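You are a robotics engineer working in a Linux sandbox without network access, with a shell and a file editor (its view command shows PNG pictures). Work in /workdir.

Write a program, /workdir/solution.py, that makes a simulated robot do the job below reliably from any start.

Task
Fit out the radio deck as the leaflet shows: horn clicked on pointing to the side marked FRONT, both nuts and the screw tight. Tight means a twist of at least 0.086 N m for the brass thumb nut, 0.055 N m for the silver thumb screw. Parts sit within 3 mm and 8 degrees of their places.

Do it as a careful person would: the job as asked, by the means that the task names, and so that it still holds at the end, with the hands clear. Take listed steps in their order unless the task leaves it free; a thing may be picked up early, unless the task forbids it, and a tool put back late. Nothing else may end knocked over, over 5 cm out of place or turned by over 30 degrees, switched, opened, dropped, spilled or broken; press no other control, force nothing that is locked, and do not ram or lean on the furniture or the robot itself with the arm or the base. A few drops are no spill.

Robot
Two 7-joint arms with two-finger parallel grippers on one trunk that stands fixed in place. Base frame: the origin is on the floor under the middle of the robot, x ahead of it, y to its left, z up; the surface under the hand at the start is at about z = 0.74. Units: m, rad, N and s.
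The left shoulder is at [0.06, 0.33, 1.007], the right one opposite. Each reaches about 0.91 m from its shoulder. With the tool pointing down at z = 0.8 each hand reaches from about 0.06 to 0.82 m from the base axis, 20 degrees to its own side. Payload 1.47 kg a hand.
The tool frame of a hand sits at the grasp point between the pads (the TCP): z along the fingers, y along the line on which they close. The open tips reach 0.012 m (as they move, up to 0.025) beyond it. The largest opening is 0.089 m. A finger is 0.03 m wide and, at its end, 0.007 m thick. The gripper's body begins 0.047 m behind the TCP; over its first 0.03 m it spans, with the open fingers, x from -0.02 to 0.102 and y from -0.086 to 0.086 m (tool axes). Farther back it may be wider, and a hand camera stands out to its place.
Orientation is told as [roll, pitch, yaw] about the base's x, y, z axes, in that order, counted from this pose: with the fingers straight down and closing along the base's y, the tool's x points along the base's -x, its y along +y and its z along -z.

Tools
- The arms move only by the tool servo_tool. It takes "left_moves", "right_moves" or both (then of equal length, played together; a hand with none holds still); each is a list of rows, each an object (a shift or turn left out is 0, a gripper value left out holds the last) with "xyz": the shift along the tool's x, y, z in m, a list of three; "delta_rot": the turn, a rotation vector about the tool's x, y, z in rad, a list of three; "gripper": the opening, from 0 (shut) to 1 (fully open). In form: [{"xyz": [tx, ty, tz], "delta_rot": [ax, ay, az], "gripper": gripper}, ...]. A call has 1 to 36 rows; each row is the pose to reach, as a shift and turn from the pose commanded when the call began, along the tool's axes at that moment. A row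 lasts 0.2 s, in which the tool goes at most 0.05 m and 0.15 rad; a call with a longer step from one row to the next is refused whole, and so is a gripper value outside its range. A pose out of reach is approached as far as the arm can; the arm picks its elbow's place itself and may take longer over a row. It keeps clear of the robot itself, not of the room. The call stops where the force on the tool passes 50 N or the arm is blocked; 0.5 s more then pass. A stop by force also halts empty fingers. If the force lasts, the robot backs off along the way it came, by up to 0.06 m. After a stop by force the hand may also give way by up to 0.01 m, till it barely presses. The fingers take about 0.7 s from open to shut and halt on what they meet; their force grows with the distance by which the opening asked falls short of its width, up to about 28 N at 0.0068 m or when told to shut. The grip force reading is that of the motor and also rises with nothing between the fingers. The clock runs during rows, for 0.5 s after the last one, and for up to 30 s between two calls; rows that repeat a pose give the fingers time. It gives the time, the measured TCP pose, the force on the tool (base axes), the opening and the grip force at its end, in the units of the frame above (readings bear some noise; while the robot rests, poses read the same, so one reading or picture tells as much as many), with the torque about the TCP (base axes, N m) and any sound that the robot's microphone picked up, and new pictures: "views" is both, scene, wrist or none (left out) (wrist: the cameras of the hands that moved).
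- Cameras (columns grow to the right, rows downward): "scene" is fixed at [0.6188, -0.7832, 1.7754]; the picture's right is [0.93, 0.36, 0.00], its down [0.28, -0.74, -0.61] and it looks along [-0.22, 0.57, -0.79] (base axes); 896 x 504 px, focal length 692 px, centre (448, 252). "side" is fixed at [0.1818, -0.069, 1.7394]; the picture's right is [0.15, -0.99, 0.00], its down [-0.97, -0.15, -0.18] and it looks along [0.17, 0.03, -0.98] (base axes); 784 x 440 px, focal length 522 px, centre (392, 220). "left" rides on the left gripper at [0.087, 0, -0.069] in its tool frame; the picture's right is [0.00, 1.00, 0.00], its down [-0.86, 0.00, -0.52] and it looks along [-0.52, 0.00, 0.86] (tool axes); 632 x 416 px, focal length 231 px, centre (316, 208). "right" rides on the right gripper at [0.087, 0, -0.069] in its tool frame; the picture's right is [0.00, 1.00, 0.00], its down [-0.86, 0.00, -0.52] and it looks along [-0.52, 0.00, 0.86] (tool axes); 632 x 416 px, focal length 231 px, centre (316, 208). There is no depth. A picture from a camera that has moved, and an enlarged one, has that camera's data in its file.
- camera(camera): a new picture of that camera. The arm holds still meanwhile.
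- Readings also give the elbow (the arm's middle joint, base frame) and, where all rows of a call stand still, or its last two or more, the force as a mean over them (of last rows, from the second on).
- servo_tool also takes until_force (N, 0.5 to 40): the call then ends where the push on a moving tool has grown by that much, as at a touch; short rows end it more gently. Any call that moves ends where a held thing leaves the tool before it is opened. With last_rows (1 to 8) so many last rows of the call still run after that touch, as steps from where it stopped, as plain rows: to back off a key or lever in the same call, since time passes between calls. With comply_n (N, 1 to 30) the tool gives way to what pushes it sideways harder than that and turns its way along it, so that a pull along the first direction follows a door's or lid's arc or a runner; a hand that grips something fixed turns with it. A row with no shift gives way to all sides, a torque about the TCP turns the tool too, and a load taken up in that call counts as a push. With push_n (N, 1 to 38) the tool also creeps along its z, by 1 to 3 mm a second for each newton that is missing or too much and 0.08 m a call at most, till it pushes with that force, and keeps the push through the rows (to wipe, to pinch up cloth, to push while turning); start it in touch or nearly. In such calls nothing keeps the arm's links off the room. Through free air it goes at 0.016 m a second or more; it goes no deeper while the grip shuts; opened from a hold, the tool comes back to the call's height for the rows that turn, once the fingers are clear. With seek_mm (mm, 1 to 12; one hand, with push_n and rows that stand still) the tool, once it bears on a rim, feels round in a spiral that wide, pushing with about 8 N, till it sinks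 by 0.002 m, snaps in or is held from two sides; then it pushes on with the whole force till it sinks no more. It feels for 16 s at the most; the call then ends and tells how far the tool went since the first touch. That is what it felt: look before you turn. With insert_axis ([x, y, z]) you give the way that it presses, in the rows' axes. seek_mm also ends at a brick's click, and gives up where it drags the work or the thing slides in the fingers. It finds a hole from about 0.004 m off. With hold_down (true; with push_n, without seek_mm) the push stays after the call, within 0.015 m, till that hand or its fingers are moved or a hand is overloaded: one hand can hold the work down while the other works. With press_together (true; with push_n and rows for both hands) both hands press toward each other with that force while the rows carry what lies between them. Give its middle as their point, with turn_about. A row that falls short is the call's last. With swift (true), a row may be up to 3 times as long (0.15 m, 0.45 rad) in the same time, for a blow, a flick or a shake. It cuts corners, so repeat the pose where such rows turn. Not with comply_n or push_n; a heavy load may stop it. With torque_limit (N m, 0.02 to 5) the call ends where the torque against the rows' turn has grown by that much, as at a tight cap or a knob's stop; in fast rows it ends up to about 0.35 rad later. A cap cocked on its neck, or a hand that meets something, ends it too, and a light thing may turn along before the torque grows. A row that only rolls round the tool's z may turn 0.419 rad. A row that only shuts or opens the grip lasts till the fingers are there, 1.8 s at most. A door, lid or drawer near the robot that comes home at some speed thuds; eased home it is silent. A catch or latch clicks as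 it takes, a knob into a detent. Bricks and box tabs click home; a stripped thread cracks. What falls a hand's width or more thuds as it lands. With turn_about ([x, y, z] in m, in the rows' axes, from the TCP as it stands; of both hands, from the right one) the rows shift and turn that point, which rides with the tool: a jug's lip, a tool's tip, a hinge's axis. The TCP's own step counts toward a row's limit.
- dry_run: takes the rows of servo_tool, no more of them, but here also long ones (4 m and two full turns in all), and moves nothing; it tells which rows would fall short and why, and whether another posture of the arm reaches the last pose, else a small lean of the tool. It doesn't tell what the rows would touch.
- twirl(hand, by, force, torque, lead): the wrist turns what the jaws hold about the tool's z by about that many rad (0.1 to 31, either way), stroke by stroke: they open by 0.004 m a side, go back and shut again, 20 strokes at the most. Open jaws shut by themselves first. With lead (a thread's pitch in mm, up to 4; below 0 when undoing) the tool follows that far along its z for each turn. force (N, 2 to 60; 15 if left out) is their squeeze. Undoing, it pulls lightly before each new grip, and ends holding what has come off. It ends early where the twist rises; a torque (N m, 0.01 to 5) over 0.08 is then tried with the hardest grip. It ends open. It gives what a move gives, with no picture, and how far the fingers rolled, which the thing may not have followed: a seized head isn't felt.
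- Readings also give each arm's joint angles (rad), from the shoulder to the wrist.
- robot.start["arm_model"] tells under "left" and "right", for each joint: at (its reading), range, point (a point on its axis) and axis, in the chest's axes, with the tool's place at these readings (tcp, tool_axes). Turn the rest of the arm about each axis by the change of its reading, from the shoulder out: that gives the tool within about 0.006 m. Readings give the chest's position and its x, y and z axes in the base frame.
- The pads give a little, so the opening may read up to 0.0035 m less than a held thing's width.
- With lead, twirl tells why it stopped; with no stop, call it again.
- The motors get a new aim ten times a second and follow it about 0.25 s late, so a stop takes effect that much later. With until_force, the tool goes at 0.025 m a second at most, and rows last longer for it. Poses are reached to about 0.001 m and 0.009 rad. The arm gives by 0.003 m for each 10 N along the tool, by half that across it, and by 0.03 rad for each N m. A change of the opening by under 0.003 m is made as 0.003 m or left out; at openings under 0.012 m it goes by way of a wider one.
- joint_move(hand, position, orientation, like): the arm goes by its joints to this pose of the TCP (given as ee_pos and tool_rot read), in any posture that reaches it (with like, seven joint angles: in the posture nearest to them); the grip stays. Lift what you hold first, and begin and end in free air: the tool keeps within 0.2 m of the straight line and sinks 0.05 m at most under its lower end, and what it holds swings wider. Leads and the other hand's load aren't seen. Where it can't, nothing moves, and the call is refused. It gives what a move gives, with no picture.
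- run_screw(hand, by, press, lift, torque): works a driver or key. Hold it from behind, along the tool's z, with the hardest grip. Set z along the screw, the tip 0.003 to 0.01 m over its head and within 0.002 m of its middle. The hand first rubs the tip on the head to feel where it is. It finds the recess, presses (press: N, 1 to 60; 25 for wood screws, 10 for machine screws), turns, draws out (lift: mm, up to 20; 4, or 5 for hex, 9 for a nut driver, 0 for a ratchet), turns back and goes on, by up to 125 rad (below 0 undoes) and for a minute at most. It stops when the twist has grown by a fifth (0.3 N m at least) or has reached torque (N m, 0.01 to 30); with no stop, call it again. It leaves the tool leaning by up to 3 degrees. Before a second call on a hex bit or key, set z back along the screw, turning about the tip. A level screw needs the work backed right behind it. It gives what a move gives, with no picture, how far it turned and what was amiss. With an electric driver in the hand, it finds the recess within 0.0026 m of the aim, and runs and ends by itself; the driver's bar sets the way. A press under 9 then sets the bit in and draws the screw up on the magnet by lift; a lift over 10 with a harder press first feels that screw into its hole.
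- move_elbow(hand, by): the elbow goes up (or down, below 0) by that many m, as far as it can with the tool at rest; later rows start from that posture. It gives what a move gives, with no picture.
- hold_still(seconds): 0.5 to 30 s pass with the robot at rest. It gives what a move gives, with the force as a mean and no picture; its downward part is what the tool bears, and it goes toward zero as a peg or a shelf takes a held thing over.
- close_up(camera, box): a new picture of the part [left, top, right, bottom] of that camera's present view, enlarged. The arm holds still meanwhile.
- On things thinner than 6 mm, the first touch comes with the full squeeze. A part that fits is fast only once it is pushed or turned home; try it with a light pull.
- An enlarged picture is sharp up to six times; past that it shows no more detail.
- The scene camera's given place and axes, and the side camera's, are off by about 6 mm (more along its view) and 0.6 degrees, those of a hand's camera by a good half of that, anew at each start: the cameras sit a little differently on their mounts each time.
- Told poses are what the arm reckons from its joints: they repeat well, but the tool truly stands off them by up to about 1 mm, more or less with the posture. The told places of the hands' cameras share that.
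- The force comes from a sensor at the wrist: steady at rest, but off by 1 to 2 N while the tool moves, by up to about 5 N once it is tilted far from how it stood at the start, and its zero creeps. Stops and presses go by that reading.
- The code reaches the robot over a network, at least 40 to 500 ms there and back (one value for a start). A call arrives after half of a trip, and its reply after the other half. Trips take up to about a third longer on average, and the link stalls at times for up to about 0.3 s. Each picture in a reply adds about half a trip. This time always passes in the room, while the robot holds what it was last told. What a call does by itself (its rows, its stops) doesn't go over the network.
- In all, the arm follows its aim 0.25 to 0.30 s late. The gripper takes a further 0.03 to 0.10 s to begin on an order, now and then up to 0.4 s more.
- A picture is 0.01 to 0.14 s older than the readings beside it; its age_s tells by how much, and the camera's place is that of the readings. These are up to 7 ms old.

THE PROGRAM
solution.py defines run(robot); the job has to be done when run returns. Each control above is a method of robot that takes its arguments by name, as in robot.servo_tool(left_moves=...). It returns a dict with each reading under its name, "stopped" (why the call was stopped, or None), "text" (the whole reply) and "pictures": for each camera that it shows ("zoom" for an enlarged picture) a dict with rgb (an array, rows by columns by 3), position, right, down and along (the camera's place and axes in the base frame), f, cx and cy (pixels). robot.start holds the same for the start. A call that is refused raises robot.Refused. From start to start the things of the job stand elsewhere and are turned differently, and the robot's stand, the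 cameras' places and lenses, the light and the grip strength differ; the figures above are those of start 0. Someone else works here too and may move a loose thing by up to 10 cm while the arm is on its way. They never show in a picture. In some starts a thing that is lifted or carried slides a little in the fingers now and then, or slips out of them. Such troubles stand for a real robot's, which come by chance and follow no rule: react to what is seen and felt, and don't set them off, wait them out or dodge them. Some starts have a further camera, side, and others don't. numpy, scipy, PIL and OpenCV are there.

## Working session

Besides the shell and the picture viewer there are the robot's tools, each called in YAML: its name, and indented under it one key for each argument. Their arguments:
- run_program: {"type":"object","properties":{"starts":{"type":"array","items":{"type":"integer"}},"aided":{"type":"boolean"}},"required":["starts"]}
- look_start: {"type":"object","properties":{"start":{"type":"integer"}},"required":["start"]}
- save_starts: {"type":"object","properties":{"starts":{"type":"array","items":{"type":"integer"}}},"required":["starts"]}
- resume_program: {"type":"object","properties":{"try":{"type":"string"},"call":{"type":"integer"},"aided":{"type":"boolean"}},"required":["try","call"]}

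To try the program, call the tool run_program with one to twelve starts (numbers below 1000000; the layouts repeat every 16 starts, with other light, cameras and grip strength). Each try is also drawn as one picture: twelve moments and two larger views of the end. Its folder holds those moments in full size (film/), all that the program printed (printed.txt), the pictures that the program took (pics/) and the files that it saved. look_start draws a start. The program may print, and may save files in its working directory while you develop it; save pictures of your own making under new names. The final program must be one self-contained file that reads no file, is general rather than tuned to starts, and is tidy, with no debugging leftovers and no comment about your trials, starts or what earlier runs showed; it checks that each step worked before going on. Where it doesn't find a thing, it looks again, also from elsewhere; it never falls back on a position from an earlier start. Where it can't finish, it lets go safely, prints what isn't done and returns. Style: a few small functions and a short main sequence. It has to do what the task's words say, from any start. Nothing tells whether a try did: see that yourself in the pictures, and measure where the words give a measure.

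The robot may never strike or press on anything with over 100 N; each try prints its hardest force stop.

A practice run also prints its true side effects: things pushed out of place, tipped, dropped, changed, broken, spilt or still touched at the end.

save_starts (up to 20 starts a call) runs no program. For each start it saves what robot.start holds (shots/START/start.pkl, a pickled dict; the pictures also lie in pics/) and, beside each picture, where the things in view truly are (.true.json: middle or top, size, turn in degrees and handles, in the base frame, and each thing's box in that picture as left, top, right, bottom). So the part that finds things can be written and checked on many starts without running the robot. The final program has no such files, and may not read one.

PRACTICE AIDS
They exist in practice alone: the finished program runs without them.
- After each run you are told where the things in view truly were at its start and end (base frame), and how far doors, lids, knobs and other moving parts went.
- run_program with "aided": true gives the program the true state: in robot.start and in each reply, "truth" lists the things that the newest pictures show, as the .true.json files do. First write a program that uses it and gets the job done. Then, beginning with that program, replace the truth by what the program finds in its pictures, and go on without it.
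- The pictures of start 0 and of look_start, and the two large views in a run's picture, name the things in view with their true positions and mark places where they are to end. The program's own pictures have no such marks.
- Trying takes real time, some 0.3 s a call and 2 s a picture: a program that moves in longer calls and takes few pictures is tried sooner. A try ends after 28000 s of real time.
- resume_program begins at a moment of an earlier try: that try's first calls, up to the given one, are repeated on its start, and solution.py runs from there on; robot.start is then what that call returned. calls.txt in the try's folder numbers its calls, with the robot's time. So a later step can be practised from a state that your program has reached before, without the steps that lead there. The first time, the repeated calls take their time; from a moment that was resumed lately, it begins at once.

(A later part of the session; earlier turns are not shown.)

resume_program:
  try: "034_start15"
  call: 86
  aided: true

```text
start 15: the program ran to its end; ended at 334 s after 92 calls; force stops 0; side effects: none; picture: runs/036_start15/film.png
truly, at the start (base frame, m): new steering servo middle [0.349, -0.184, 0.762], turned -126.0 degrees; blue servo clamp middle [0.555, 0.166, 0.76], turned -90.0 degrees; yellow hard pack middle [0.563, -0.276, 0.762], turned -69.0 degrees; brass thumb nut middle [0.459, 0.235, 0.754], turned -100.0 degrees; brass thumb nut middle [0.465, 0.165, 0.754], turned -90.0 degrees; red servo horn middle [0.53, 0.088, 0.754], turned -124.0 degrees; silver thumb screw middle [0.447, -0.13, 0.756], turned -10.0 degrees; radio deck middle [0.51, -0.05, 0.778], turned -90.0 degrees; green parts board middle [0.51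, -0.05, 0.749], turned -90.0 degrees; radio deck leaflet middle [0.737, -0.064, 0.873], turned -90.0 degrees
truly, at the end (base frame, m): new steering servo middle [0.326, -0.185, 0.762], turned -119.0 degrees; blue servo clamp middle [0.554, 0.166, 0.76], turned -90.0 degrees; yellow hard pack middle [0.563, -0.276, 0.762], turned -69.0 degrees; brass thumb nut middle [0.434, 0.235, 0.754], turned -99.0 degrees; brass thumb nut middle [0.465, 0.165, 0.754], turned -90.0 degrees; red servo horn middle [0.478, 0.101, 0.754], turned -152.0 degrees; silver thumb screw middle [0.406, -0.123, 0.756], turned -47.0 degrees; radio deck middle [0.51, -0.05, 0.778], turned -90.0 degrees; green parts board middle [0.51, -0.05, 0.749], turned -90.0 degrees; radio deck leaflet middle [0.737, -0.064, 0.873], turned -90.0 degrees
    until_force [94] t 162.4 tool [-136.1   20.7   26.4] F [-0.2 -0.1 -0.2] T [ 0.01 -0.03  0.01] w 0.0257 
    until_force [96] t 166.2 tool [-136.    -4.6   27.4] F [ 0.  -0.2  0. ] T [0.04 0.   0.  ] w 0.0139 
horn True moved [ -0.4 -28.3  -0.3]
    until_force [103] t 178.3 tool [-284.7  -51.    27.7] F [-0.1 -0.3  0. ] T [ 0.04 -0.02  0.01] w 0.0201 
    until_force [105] t 182.0 tool [-284.6  -76.4   29.1] F [-0.2 -0.3 -0.1] T [ 0.04 -0.03  0.01] w 0.0148 
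first nut True moved [ -0.2 -25.8  -0. ]
    until_force [112] t 194.6 tool [ 83.1 -67.6  25.1] F [-0.1 -0.2 -0.2] T [ 0.02 -0.02  0.01] w 0.0248 
    until_force [114] t 198.3 tool [ 83.3 -93.5  26.2] F [-0.2 -0.2 -0.1] T [ 0.02 -0.03  0.  ] w 0.0124 
screw False moved [ -8.5 -14.9   0. ]
    until_force [135] t 240.6 tool [-215.7   45.2   34.9] F [-0.1 -0.3 -0.2] T [ 0.04 -0.02  0.  ] w 0.0355 
    until_force [137] t 244.5 tool [-215.4   19.6   35.2] F [-0.2 -0.3 -0.2] T [ 0.04 -0.04  0.  ] w 0.0 
clamp True moved [-0.8 -2.5 -0. ]
    until_force [144] t 259.6 tool [ 136.3 -159.1   16.5] F [-0.4 -0.4 -0.5] T [ 0.04 -0.06  0.01] w 0.0287 
    until_force [146] t 263.4 tool [ 135.9 -184.7   17.1] F [-0.3 -0.2 -0.4] T [ 0.02 -0.04  0.  ] w 0.0201 
servo True moved [ -1.2 -22.8   0. ]
    until_force [159] t 293.8 tool [-136.1   -7.7   26.2] F [ 0.2 -0.1  0. ] T [0.02 0.03 0.01] w 0.0376 
    until_force [161] t 297.6 tool [-148.4  -29.8   27.8] F [ 0.  -0.3 -0.1] T [0.04 0.   0.  ] w 0.0139 
horn True moved [-13.4 -24.2  -0. ]
    until_force [173] t 327.1 tool [ 71.8 -79.8  25.8] F [-0.2 -0.4 -0.4] T [ 0.05 -0.02  0.01] w 0.0213 
    until_force [175] t 330.9 tool [  71.8 -104.7   27.8] F [-0.1 -0.3 -0.3] T [ 0.04 -0.01  0.01] w 0.0148 
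screw True moved [ -0.1 -26.   -0. ]
```

```bash
cd /workdir && cat mk.sh && wc -l src/*.py && cat x/full.py && cat x/devlog.py && ls runs | tail -20
```

```text
#!/bin/bash
cd /workdir; cat src/*.py x/devlog.py "$@" > solution.py; python -m py_compile solution.py
   82 src/a_geom.py
  104 src/b_shape.py
  140 src/c_models.py
  144 src/d_fit.py
  180 src/e_hand.py
  237 src/f_plan.py
   69 src/g_move.py
   74 src/h_see.py
  181 src/i_find.py
  235 src/j_carry.py
  191 src/k_fit.py
 1637 total
_run=run; _fit=fit
def fit(job,part,*a):
    snap('to_'+part.name.split()[0]); _fit(job,part,*a)
_sr=search
def search(job,parts,near):
    _sr(job,parts,near)
    for q in parts: tell(job.hand,q,'found')
def run(robot):
    import io,traceback
    t0=_time.time(); out=_sys.stdout; _sys.stdout=open('full.txt','w',buffering=1)
    try: _run(robot)
    except Exception: traceback.print_exc(file=_sys.stdout)
    finally:
        _sys.stdout.close(); _sys.stdout=out; dump()
        L=open('full.txt').read().split('\n'); names=tuple(q.name+':' for q in JOB[0].parts)+('Stopped','Traceback')
        print('; '.join(l[:90] for l in L if l.startswith(names))[:700],'| done',sum(q.done for q in JOB[0].parts),'real %.0f'%(_time.time()-t0))

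import os as _os, pickle as _pk, sys as _sys, time as _time
np.set_printoptions(precision=4,suppress=True,linewidth=200)
LOG=[]
_pi=Picture.__init__
def _pinit(self,data,frame=np.eye(4)): _pi(self,data,frame); self.data=data
Picture.__init__=_pinit
_hp=Hand.picture
def _hpic(self,point=None,radius=None,tag=None):
    p=_hp(self,point,radius)
    d=dict(p.data); _os.makedirs('lp',exist_ok=True); d['rgb']=f'lp/{len(LOG)}.png'; cv2.imwrite(d['rgb'],p.rgb)
    d.update(tag=tag or _sys._getframe(1).f_code.co_name,hand=self.side,grip_width=self.width,joints=self.read('joint angles'),fix=self.fix.copy(),mount=self.mount.copy(),base=self.base.copy(),tool=self.tool.copy(),truth=getattr(self.robot,'truth',None),call=self.robot.n,fits=[],
             parts=[(q.name,q.pose,q.seated) for q in JOB[0].parts] if JOB else None)
    p.ix=len(LOG); LOG.append(d); return p
Hand.picture=_hpic
JOB=[]
_ji=Job.__init__
def _jinit(self,robot):
    _ji(self,robot if isinstance(robot,Spy) else Spy(robot)); JOB.append(self)
Job.__init__=_jinit
def shape_name(shape):
    for q in JOB[0].parts:
        if q.shape is shape: return q.name
    return 'deck' if shape is DECK else 'finger' if shape is FINGER else '?'
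_fe=fit_edges
def fit_edges(views,seen_at,spread,slides,**kw):
    x,share=_fe(views,seen_at,spread,slides,**kw)
    for (shape,p),T in zip(views,seen_at(x)):
        if hasattr(p,'ix'): LOG[p.ix]['fits'].append((shape_name(shape),T,share.mean()))
    return x,share
class Spy:
    def __init__(s,r): s._r=r; s.start=r.start; s.Refused=r.Refused; s.truth=r.start.get('truth'); s.n=0; s.t=0
    def __getattr__(s,k):
        f=getattr(s._r,k)
        def g(**kw):
            r=f(**kw); s.n+=1; s.t=r.get('time',s.t)
            if 'truth' in r: s.truth=r['truth']
            if 'heard' in r.get('text',''): print(f'   [{s.n}]',[l for l in r['text'].split('\n') if 'heard' in l])
            if (r.get('stopped') and 'as much as was asked' not in r['stopped'] and 'it sank' not in r['stopped'] and 'torque grew' not in r['stopped'] and k!='twirl'): print(f'   [{s.n} t{s.t}] {k} stopped={r.get("stopped")}')
            return r
        return g
def dump():
    _pk.dump(LOG,open('log.pkl','wb'))
def snap(name):
    j=JOB[0]
    _pk.dump(dict(n=j.hands[0].robot.n,hands=[{k:v for k,v in h.__dict__.items() if k not in('robot','reply')} for h in j.hands],parts=[(q.pose,q.seated,dict(held=q.held,grasp=q.grasp,seat=q.seat)) for q in j.parts]),open(f'snap_{name}.pkl','wb'))
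    print('SNAP',name,'call',j.hands[0].robot.n)
def state(h,t=''):
    print(t,f'[{h.robot.n}] t',h.reply['time'],'p',(h.tool[:3,3]*1e3).round(1),'F',h.read('force'),'T',h.read('ft_torque'),'w',h.width,h.read('grip_force'),'q',h.read('joint angles').round(2),'roll',round(h.present_roll(),2),h.reply['stopped'] or '')
def truths(h,key):
    th=h.robot.truth; th=th if isinstance(th,list) else th['things']
    return [t for t in th if key in t['name']]
KEY={'servo':'new steer','clamp':'servo clamp','nut':'thumb nut','horn':'servo horn','screw':'thumb screw','pack':'hard pack'}
def restore(robot,path):
    s=_pk.load(open('/workdir/runs/'+path,'rb')); job=Job.__new__(Job); spy=Spy(robot); spy.n=s['n']; job.hands=[]; job.parts=make_parts(); JOB.append(job)
    for d in s['hands']:
        h=Hand.__new__(Hand); h.drift=np.zeros(3); h.gripped=0; h.__dict__.update(d); h.robot=spy; h.reply=robot.start; job.hands.append(h)
    for q,v in zip(job.parts,s['parts']):
        q.pose,q.seated=v[:2]
        if len(v)>2: q.__dict__.update(v[2])
    job.looks=[0,1]; job.hand=min(job.hands,key=lambda h:h.parked)
    return job
def show(T): return f"{(T[:3,3]*1e3).round(2)} r{np.degrees(turn_of(T)).round(1)}"
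def tell(h,part,t=''):
    th=truths(h,KEY[part.name.split()[-1]]); o=f'{t} [{h.robot.n}] {part.name} est '+(show(part.pose) if part.pose is not None else 'None')
    if th and part.pose is not None:
        x=min(th,key=lambda x:norm(apply(h.base,x['centre'])-part.place)); o+=f" | true-est {((apply(h.base,x['centre'])-part.place)*1e3).round(1)} yaw {wrap(np.radians(x['yaw'])+yaw_of(h.base))*57.3:.0f} tilt {x['tilt']}"
    print(o+f' #{len(LOG)-1}')


def short(h): return ' | '.join(l for l in h.reply['text'].split('\n') if not l.startswith(('left','right','chest','time'))).replace("the force on the tool changed by as much as was asked; the commanded pose now lies on the row's line, as far along as the tool got",'touch').replace('; the commanded pose is now the measured one','')
def brief(h,t=''):
    q=[q for q in JOB[0].parts if q.held is not None]; T=h.read_pose()
    print(t,f'[{h.robot.n}] t',h.reply['time'],('part' if q else 'tool'),((T@q[0].held if q else T)[:3,3]*1e3).round(1),'F',h.read('force'),'T',h.read('ft_torque'),'w',h.width,short(h)[:200])
_fo=Hand.follow
def _follow(self,poses,opening=None,**o):
    r=_fo(self,poses,opening,**o)
    if o and VERBOSE and ('torque_limit' not in o or not r or abs(self.read('ft_torque')[2])>.07): brief(self,'    '+','.join(k for k in o if k!='insert_axis'))
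    return r
Hand.follow=_follow
_ca=Hand.call
def _call(self,control,**a):
    r=_ca(self,control,**a)
    if control!='move_elbow' and VERBOSE: brief(self,'    '+control)
    return r
Hand.call=_call
VERBOSE=1

_ms=measure
def measure(job,hand,part,level):
    r=_ms(job,hand,part,level); old=part.pose; part.pose=r; tell(hand,part,'measure'); part.pose=old; return r
_tk=take
def take(hand,part,grasp):
    tell(hand,part,f'take {hand.side} lean{np.degrees(angle((part.pose@part.grasps[grasp])[:3,2],-UP)):.0f} spot{PAD_SPOTS[grasp%len(PAD_SPOTS)]*1e3}'); _tk(hand,part,grasp)
030_start22
030_start25
030_start26
031_start19
032_start19
033_start19
034_start11
034_start12
034_start14
034_start15
034_start19
034_start20
034_start23
034_start24
034_start25
034_start4
034_start7
034_start8
035_start15
036_start15
```

```bash
cd /workdir && cat src/a_geom.py src/b_shape.py src/c_models.py src/d_fit.py
```

```text
"""Fits out the radio deck: servo, clamp, two nuts, horn, screw and pack, in the leaflet's order."""
from contextlib import suppress
from itertools import product

import cv2
import numpy as np
from scipy import ndimage
from scipy.spatial.transform import Rotation

MM = 0.001
X, Y, UP = np.eye(3)


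# ---------------------------------------------------------------- poses (4 x 4 matrices)

def pose(at=(0, 0, 0), turn=(0, 0, 0)):
    T = np.eye(4)
    T[:3, :3] = Rotation.from_rotvec(turn).as_matrix()
    T[:3, 3] = at
    return T


def flat(x, y, z, yaw):
    return pose((x, y, z), (0, 0, yaw))


def inv(T):
    return np.linalg.inv(T)


def apply(T, points):
    return np.asarray(points, float) @ T[:3, :3].T + T[:3, 3]


def dot(a, b):
    return (a * b).sum(-1)


def turn_of(T):
    return Rotation.from_matrix(T[:3, :3]).as_rotvec()


def yaw_of(T):
    return np.arctan2(T[1, 0] - T[0, 1], T[0, 0] + T[1, 1])


def angle(a, b):
    return np.arccos(np.clip(dot(a, b), -1, 1))


def swing(a, b):
    """The rotation vector that takes direction a to direction b by the nearest way."""
    axis = np.cross(a, b)
    return angle(a, b) * unit(axis if norm(axis) > 1e-9 else np.cross(a, np.roll(a, 1)))


def wrap(a):
    return (a + np.pi) % (2 * np.pi) - np.pi


def norm(v):
    return np.linalg.norm(v, axis=-1)


def unit(v):
    return v / (norm(v)[..., None] + 1e-12)


def raised(T, by):
    return pose(by * UP) @ T


def turned(T, turn, about):
    """T turned by a rotation vector of the base frame about a point."""
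    return pose(about, turn) @ pose(-np.asarray(about)) @ T


def between(a, b, step):
    """Poses from a (left out) to b by the nearest way, at most step apart."""
    by = inv(a) @ b
    n = int(max(norm(by[:3, 3]) / step, norm(turn_of(by)) / 0.13)) + 1
    return [a @ pose(t * by[:3, 3], t * turn_of(by)) for t in np.arange(1, n + 1) / n]


# ---------------------------------------------------------------- shapes (drawn in mm)

class Shape:
    """Edges and coloured marks to look for in pictures, and the convex solids that can hide them."""

    def __init__(self, spacing):
        self.spacing = spacing
        self.points, self.tangents = np.zeros((0, 3)), np.zeros((0, 3))
        self.solids, self.rounds, self.marks = [], [], {}

    def add(self, points, tangents):
        self.points = np.vstack([self.points, points * MM])
        self.tangents = np.vstack([self.tangents, tangents])

    def mark(self, colour, *groups):
        self.marks[colour] = np.vstack(groups) * MM

    def count(self, length, least):
        return max(least, int(length / self.spacing))

    def line(self, a, b):
        a, b = np.array(a, float), np.array(b, float)
        n = self.count(norm(b - a), 1)
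        self.add(a + np.outer((np.arange(n) + 1) / (n + 1), b - a), np.tile(unit(b - a), (n, 1)))

    def path(self, corners, z):
        for a, b in zip(corners[:-1], corners[1:]):
            self.line((*a, z), (*b, z))

    def outline(self, corners, z):
        self.path([*corners, corners[0]], z)

    def ring(self, x, y, r, z):
        count = self.count(2 * np.pi * r, 16)
        self.add(circle(x, y, r, z, count), np.cross(UP, circle(0, 0, 1, 0, count)))

    def solid(self, corners, z0, z1):
        sides = unit(np.roll(corners, -1, 0) - corners)
        out = np.c_[sides[:, 1], -sides[:, 0]]
        planes = np.c_[out, 0 * out[:, 0], (out * corners).sum(1) * MM]
        self.solids.append(np.vstack([planes, [0, 0, 1, z1 * MM], [0, 0, -1, -z0 * MM]]))

    def prism(self, corners, z0, z1, foot=True):
        corners = np.array(corners, float)
        self.solid(corners, z0, z1)
        self.outline(corners, z1)
        if foot:
            self.outline(corners, z0)
        for c in corners:
            self.line((*c, z0), (*c, z1))

    def box(self, x0, x1, y0, y1, z0, z1, foot=True):
        self.prism(rectangle(x0, x1, y0, y1), z0, z1, foot)

    def cylinder(self, x, y, r, z0, z1, foot=True, top=True):
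        self.solid(circle(x, y, r, 0, 20)[:, :2], z0, z1)
        self.rounds.append((x * MM, y * MM, r * MM, np.linspace(z0, z1, self.count(z1 - z0, 2) + 2)[1:-1] * MM))
        for z in [z0] * foot + [z1] * top:
            self.ring(x, y, r, z)

    def edges(self, eye):
        """All edge points and their directions, with the contours of round parts as seen from eye."""
        points, tangents = [self.points], [self.tangents]
        for x, y, r, zs in self.rounds:
            away = np.arctan2(eye[1] - y, eye[0] - x)
            half = np.arccos(min(1.0, r / np.hypot(eye[1] - y, eye[0] - x)))
            for a in (away - half, away + half):
                points.append(np.c_[x + r * np.cos(a) + 0 * zs, y + r * np.sin(a) + 0 * zs, zs])
                tangents.append(np.tile(UP, (len(zs), 1)))
        return np.vstack(points), np.vstack(tangents)

    def depth(self, eye, points, grow=-0.06 * MM):
        """How far along the way from each point to eye (0 to 1) the last solid is left; 0 if none is met."""
        depth = np.zeros(len(points))
        for planes in self.solids:
            gap = planes[:, 3] + grow - points @ planes[:, :3].T
            rate = (eye - points) @ planes[:, :3].T
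            t = gap / np.where(abs(rate) < 1e-12, 1e-12, rate)
            enter = np.where(rate <= -1e-12, t, 0).max(1).clip(0)
            leave = np.where(rate > -1e-12, t, 1).min(1)
            depth = np.maximum(depth, leave * (enter < leave))
        return depth


def circle(x, y, r, z, count=12):
    a = np.linspace(0, 2 * np.pi, count, endpoint=False)
    return np.c_[x + r * np.cos(a), y + r * np.sin(a), z + 0 * a]


def grid(xs, ys, zs):
    return np.stack(np.meshgrid(xs, ys, zs), -1).reshape(-1, 3)


def rectangle(x0, x1, y0, y1):
    return np.array([(x0, y0), (x1, y0), (x1, y1), (x0, y1)], float)


def rounded(half, y0, y1, r=3.0):
    a = np.radians([0, 30, 60, 90])
    arc = r * np.c_[np.cos(a), np.sin(a)]
    return np.vstack([(half - r, y0 + r) + arc[:, ::-1] * (1, -1), (half - r, y1 - r) + arc,
                      (r - half, y1 - r) + arc[:, ::-1] * (-1, 1), (r - half, y0 + r) - arc])


def deck_shape():
    """x runs from the servo's well to the tray; FRONT is on the side of -y."""
    s = Shape(1.3)
    s.box(-100, 100, -40, 40, 2, 11.1, foot=False)
    s.box(-96.1, 94.1, -29.9, 29.9, 11.1, 14.2, foot=False)
    s.outline(rectangle(-70.7, -25.7, -39.7, -30.7), 11.2)
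    s.box(-9.2, -6.8, -26.7, 26.7, 14.3, 28.5, foot=False)
    s.box(91.7, 94.1, -26.7, 26.7, 14.3, 28.5, foot=False)
    s.solid(rectangle(-6.8, 91.7, -24.3, 24.3), 14.3, 17.8)
    for d in (-1, 1):
        s.box(*sorted((-48 + d * 21.1, -48 + d * 28.4)), -13.55, 13.55, 14.3, 42, foot=False)
        s.box(*sorted((-48 + d * 28.4, -48 + d * 41.15)), -13.55, 13.55, 14.3, 44.2, foot=False)
        s.box(-69.1, -26.9, *sorted((d * 11.85, d * 13.55)), 14.3, 30, foot=False)
        s.box(-9.2, 94.1, *sorted((d * 24.3, d * 26.7)), 14.3, 28.5, foot=False)
        s.cylinder(-48 + d * 35, 0, 2.08, 44.2, 55, foot=False, top=False)
        s.ring(-91.3, d * 26.1, 0.95, 16.5)
        s.ring(-17.9, d * 26.1, 0.95, 16.5)
    return s


def servo_shape():
    s = Shape(0.9)
    s.box(-20.1, 20.1, -9.85, 9.85, 0.3, 37.5)
    s.cylinder(-10, 0, 6.9, 37.5, 39.4, foot=False)
    s.cylinder(-10, 0, 2.8, 39.4, 44.2, foot=False)
    s.ring(-10, 0, 1.3, 44.2)
    s.solid(circle(0, 0, 3.2, 0)[:, :2], 37.5, 44.2)  # the fingers must keep out of here
    s.outline(rectangle(-20.1, 20.1, -9.85, 9.85), 6.7)
    s.outline(rectangle(-20.1, 20.1, -9.85, 9.85), 24.8)
    for d in (-1, 1):
        s.box(*sorted((d * 20.1, d * 27.35)), -9.3, 9.3, 26.3, 28.5)
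        s.ring(d * 24.07, -5, 2.25, 28.7)
        s.ring(d * 24.07, 5, 2.25, 28.7)
    s.mark("grey", grid([0, 8, 16], [-6, 0, 6], [0.3, 37.5]), grid([-14, 0, 14], [-9.85, 9.85], [31, 35]))
    s.mark("yellow", circle(-10, 0, 2.1, 44.2), circle(-10, 0, 2.8, 42))
    return s


def clamp_shape():
    s = Shape(1.0)
    for d in (-1, 1):
        s.solid(rectangle(*sorted((d * 20.9, d * 42.1)), -15, 15), 0.15, 4.85)
        s.solid(rectangle(-42.1, 42.1, *sorted((d * 10.57, d * 15))), 0.15, 4.85)
        for z in (0.15, 4.85):
            s.ring(d * 35.1, 0, 2.58, z)
    for z in (0.15, 4.85):
        s.outline(rectangle(-42.1, 42.1, -15, 15), z)
        s.outline(rectangle(-20.9, 20.9, -10.57, 10.57), z)
    s.mark("blue", grid([-38, -27, 27, 38], [-10, 10], [0.15, 4.85]), grid([-10, 10], [-12.8, 12.8], [0.15, 4.85]))
    return s


def nut_shape():
    s = Shape(0.5)
    s.cylinder(0, 0, 7.02, 0, 9)
    s.ring(0, 0, 2.17, 0)
    s.ring(0, 0, 2.17, 9)
    s.mark("yellow", circle(0, 0, 4.6, 0), circle(0, 0, 4.6, 9), circle(0, 0, 7.02, 4.5))
    return s


def horn_shape():
    s = Shape(0.6)
    s.cylinder(0, 0, 7.05, 0.2, 7.5)
    s.prism([(-3.5, -28.8), (3.5, -28.8), (5.28, -3), (-5.28, -3)], 2.4, 7.3)
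    s.ring(0, 0, 1.62, 7.5)
    s.ring(0, -19.04, 1.45, 7.3)
    s.ring(0, -24.57, 1.45, 7.3)
    s.mark("red", circle(0, 0, 5.3, 7.5), circle(0, 0, 7.05, 4), grid([-2.7, 2.7], [-10, -15, -22], [2.4, 7.3]))
    return s


def screw_shape():
    s = Shape(0.45)
    s.cylinder(0, 0, 6.3, 10.7, 18.6)
    s.cylinder(0, 0, 5.77, 18.6, 19.1, foot=False)
    s.cylinder(0, 0, 3.5, 7.5, 10.7, top=False)
    s.cylinder(0, 0, 1.2, 0.2, 7.5, top=False)
    s.mark("grey", circle(0, 0, 4.5, 19.1), circle(0, 0, 4.9, 10.7), circle(0, 0, 6.3, 15), circle(0, 0, 1.2, 3, 6))
    return s


def pack_shape():
    s = Shape(1.3)
    s.box(-47.8, 47.8, -23.35, 23.35, 0.3, 24.5)
    s.line((-47.8, 9, 24.5), (47.8, 9, 24.5))
    s.ring(42.1, 1.8, 2.7, 24.5)
    s.ring(42.1, -13.3, 2.7, 24.5)
    along = [-40, -30, -10, 10, 30, 40]
    s.mark("yellow", grid(along, [11.5, 21], [24.5]), grid(along, [-15, 0, 15], [0.3]), grid(along, [-23.35, 23.35], [12]))
    s.mark("grey", grid(along[:-1], [-20, -12, 5], [24.5]))
    return s


def finger_shape():
    """x across the finger, y up from its tip, z outward from the face of its pad."""
    s = Shape(0.7)
    pad, plate = rounded(14.6, 1.25, 36), rounded(15.6, 0, 38)
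    s.solid(pad, 0.2, 2.3)
    s.solid(plate, 2.3, 7.3)
    s.solid(rounded(8.2, 6, 50), 7.3, 14)
    for corners, z in ((pad, 0.2), (plate, 7.3)):
        s.path([(-corners[3, 0], 27), *corners[12:], *corners[:4], (corners[3, 0], 27)], z)
    s.line((14.7, 0.9, 2.3), (14.7, 0.9, 7.3))
    return s


def tip_reach(width):
    """How far the finger tips lie beyond the TCP at an opening; they swing on links of 55 mm."""
    return np.sqrt(0.055 ** 2 - (width / 2 - 0.0089) ** 2) - 0.0304


def finger_poses(width):
    return [flat(0, 0, 0, side) @ pose((0, width / 2, tip_reach(width)), (-np.pi / 2, 0, 0)) for side in (0, np.pi)]


def board_shape():
    """The board under the deck, with the rests of the clamp and the horn, and the screw's holder."""
    s = Shape(5.0)
    s.box(-301, 301, -111, 111, -10, 0)
    s.box(-246.5, -240.5, 22.5, 68.5, 0, 8)
    s.box(-192, -186, 22.5, 68.5, 0, 8)
    s.box(-141, -129, 36.5, 42.5, 0, 2.5)
    s.cylinder(-135, 62, 2.5, 0, 3)
    s.box(138, 142, -52, -48, 0, 1.5)
    for side in (-1, 1):
        s.box(*sorted((140 + 2.4 * side, 140 + 6 * side)), -55, -45, 0, 9)
        s.box(135, 145, *sorted((2.4 * side - 50, 6 * side - 50)), 0, 9)
    return s


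def holder_shape():
    s = Shape(5.0)
    s.cylinder(140, -50, 6.1, 0, 9)
    return s


DECK, BOARD, HOLDER, FINGER = deck_shape(), board_shape(), holder_shape(), finger_shape()


# ---------------------------------------------------------------- pictures and edge fitting

class Picture:
    """An image with its lens and the pose of its camera (x right, y down, z along the view)."""

    def __init__(self, data, frame=np.eye(4)):
        self.rgb = np.asarray(data["rgb"])
        self.f, self.centre = data["f"], np.array([data["cx"], data["cy"]]) - 0.5
        self.size = np.array(self.rgb.shape[1::-1])
        self.told = pose(data["position"])
        axes = np.array([data["right"], data["down"], data["along"]]).T
        self.told[:3, :3] = Rotation.from_matrix(axes).as_matrix()
        self.camera = self.told = frame @ self.told
        self.screens, self.fields = [], {}
        self.smooth = cv2.GaussianBlur(self.rgb.astype(np.float32), (0, 0), 0.9)

    def pixels(self, local):
        return self.f * local[..., :2] / np.maximum(local[..., 2:], 1e-3) + self.centre

    def project(self, points):
        return self.pixels(apply(inv(self.camera), points))

    def at_height(self, uv, z):
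        """Where the rays through these pixels meet a level."""
        rays = np.concatenate([(uv - self.centre) / self.f, np.ones_like(uv[..., :1])], -1) @ self.camera[:3, :3].T
        return self.camera[:3, 3] + rays * (z - self.camera[2, 3]) / np.minimum(rays[..., 2:], -1e-3)

    def inside(self, uv, margin=3):
        return ((uv > margin) & (uv < self.size - 1 - margin)).all(-1)

    def screened(self, points):
        """Which points are covered by the hand or by another known thing."""
        hidden = np.zeros(len(points), bool)
        for shape, T, grow in self.screens:
            hidden |= shape.depth(apply(inv(T), self.camera[:3, 3]), apply(inv(T), points), grow) > 0
        return hidden


def sample(image, uv):
    uv = uv.astype(np.float32)
    return cv2.remap(image, uv[..., 0], uv[..., 1], cv2.INTER_LINEAR, borderMode=cv2.BORDER_REPLICATE)


def visible_edges(shape, picture, seen):
    """The shape's edge points in view, none twice in a place, with their pixels and normals; seen is its pose in the camera."""
    eye = inv(seen)[:3, 3]
    points, tangents = shape.edges(eye)
    uv = picture.pixels(apply(seen, points))
    along = picture.pixels(apply(seen, points + 0.1 * MM * tangents)) - uv
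    keep = picture.inside(uv) & (norm(along) > 0.03 * MM * picture.f / norm(eye))
    keep[keep] = (shape.depth(eye, points[keep]) == 0) & ~picture.screened(apply(picture.camera @ seen, points[keep]))
    cells = np.floor(uv[keep] * norm(eye) / (0.8 * shape.spacing * MM * picture.f)) @ (1, 4096)
    keep = np.flatnonzero(keep)[np.sort(np.unique(cells, return_index=True)[1])]
    return points[keep], uv[keep], unit(along[keep])[:, ::-1] * (1, -1)


def nearest_edges(picture, uv, normals, reach):
    """The offset along each normal (pixels) of the likeliest edge within reach, and its contrast."""
    step = max(0.5, reach / 12)
    offsets = np.arange(-np.ceil(reach / step) - 2, np.ceil(reach / step) + 3) * step
    across = uv[:, None] + offsets[:, None] * normals[:, None]
    side = (normals[:, ::-1] * (1, -1))[:, None] * max(1.5, step)
    profile = sum(sample(picture.smooth, across + k * side) for k in (-1, 0, 1)) / 3
    slope = norm(profile[:, 2:] - profile[:, :-2]) / (2 * min(step, 1.0))
    before, peak, after = slope[:, :-2], slope[:, 1:-1], slope[:, 2:]
    worth = np.sqrt(peak) * np.exp(-0.7 * (offsets[2:-2] / reach) ** 2) * (peak >= before) * (peak > after)
    best = np.arange(len(uv)), worth.argmax(1)
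    bend = np.minimum(before[best] - 2 * peak[best] + after[best], -1e-6)
    fine = np.clip(0.5 * (before[best] - after[best]) / bend, -0.5, 0.5)
    return offsets[2:-2][best[1]] + fine * step, peak[best] * (worth[best] > 0)


def edge_field(smooth, blur):
    """Per pixel, the direction of the edge as (cos, sin) of its doubled angle, faded where it is weak."""
    gx, gy = (cv2.Sobel(smooth, cv2.CV_32F, dx, 1 - dx, scale=1 / 8) for dx in (1, 0))
    xx, yy, xy = (gx * gx).sum(2), (gy * gy).sum(2), (gx * gy).sum(2)
    return cv2.GaussianBlur(np.dstack([xx - yy, 2 * xy]) / (xx + yy + 25)[..., None], (0, 0), blur)


def doubled(normals):
    return np.c_[normals[:, 0] ** 2 - normals[:, 1] ** 2, 2 * normals[:, 0] * normals[:, 1]]


def best_slide(picture, uv, normals, reach):
    """The shift, up to reach pixels, that lays most of the points on edges of their direction, and its score."""
    step = 2 ** max(0, int(np.log2(reach / 8)))
    if step not in picture.fields:
        picture.fields[step] = edge_field(picture.smooth, 0.7 * step)
    ticks = np.arange(-int(reach / step), int(reach / step) + 1) * step
    shifts = np.stack(np.meshgrid(ticks, ticks), -1).reshape(-1, 2)
    some = slice(None, None, 1 + len(uv) // 400)
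    score = (sample(picture.fields[step], uv[some] + shifts[:, None]) * doubled(normals[some])).sum(2).mean(1)
    return shifts[score.argmax()], score.max() * len(uv)


def fit_edges(views, seen_at, spread, slides, reaches=(1.5, 1.5, 1.0, 1.0, 0.7, 0.5, 0.4)):
    """Finds the unknowns x (zero at first, give or take spread) that lay shapes' edges on pictures.

    views are pairs of shape and picture, and seen_at(x) gives each shape's pose in its camera. The shapes are
    first slid whole by up to slides, then each edge point looks for its edge within reaches (all in mm).
    Also returns, for each edge point in view, whether it was found.
    """
    spread = np.array(spread, float)
    x = np.zeros(len(spread))
    for stage, reach in enumerate([*slides, *reaches]):
        poses = seen_at(x)
        nudged = [seen_at(x + 1e-6 * e) for e in np.eye(len(x))]
        rows, misses, weights, found = [], [], [], []
        for k, (shape, picture) in enumerate(views):
            points, uv, normals = visible_edges(shape, picture, poses[k])
            if len(points) < 5:
                continue
            scale = picture.f * MM / np.median(apply(poses[k], points)[:, 2])
            if stage < len(slides):
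                offset = normals @ best_slide(picture, uv, normals, reach * scale)[0]
                contrast = np.full(len(uv), 9.0)
            else:
                offset, contrast = nearest_edges(picture, uv, normals, max(1.5, reach * scale))
            rows.append(np.array([((picture.pixels(apply(n[k], points)) - uv) * normals).sum(1)
                                  for n in nudged]).T / (1e-6 * scale))
            misses.append(offset / scale)
            weights.append(contrast ** 2 / (contrast ** 2 + 9) * min(1.0, scale / 4) ** 2)
            found.append((contrast > 2) & (abs(offset) < max(0.9, 0.3 * scale)))
        if not rows:
            return x, np.zeros(1, bool)
        J, miss, weight = np.vstack(rows), np.concatenate(misses), np.concatenate(weights)
        dx = np.zeros(len(x))
        for _ in range(6):
            w = weight / (1 + ((miss - J @ dx) / (0.3 * reach)) ** 2) / max(0.6, reach) ** 2
            dx = np.linalg.solve((J.T * w) @ J + np.diag(spread ** -2), (J.T * w) @ miss - x / spread ** 2)
        x = x + dx
    return x, np.concatenate(found)


def fit_pose(shape, picture, guess, spread, slides, axes=np.eye(3), **options):
    """A shape's pose near a guess, and which of its edges were found; spread is along and about the axes."""
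    middle = apply(guess, shape.points.mean(0))

    def moved(x):
        return pose(axes @ x[:3]) @ turned(guess, axes @ x[3:], middle)
    x, found = fit_edges([(shape, picture)], lambda x: [inv(picture.camera) @ moved(x)], spread, slides, **options)
    return moved(x), found
```

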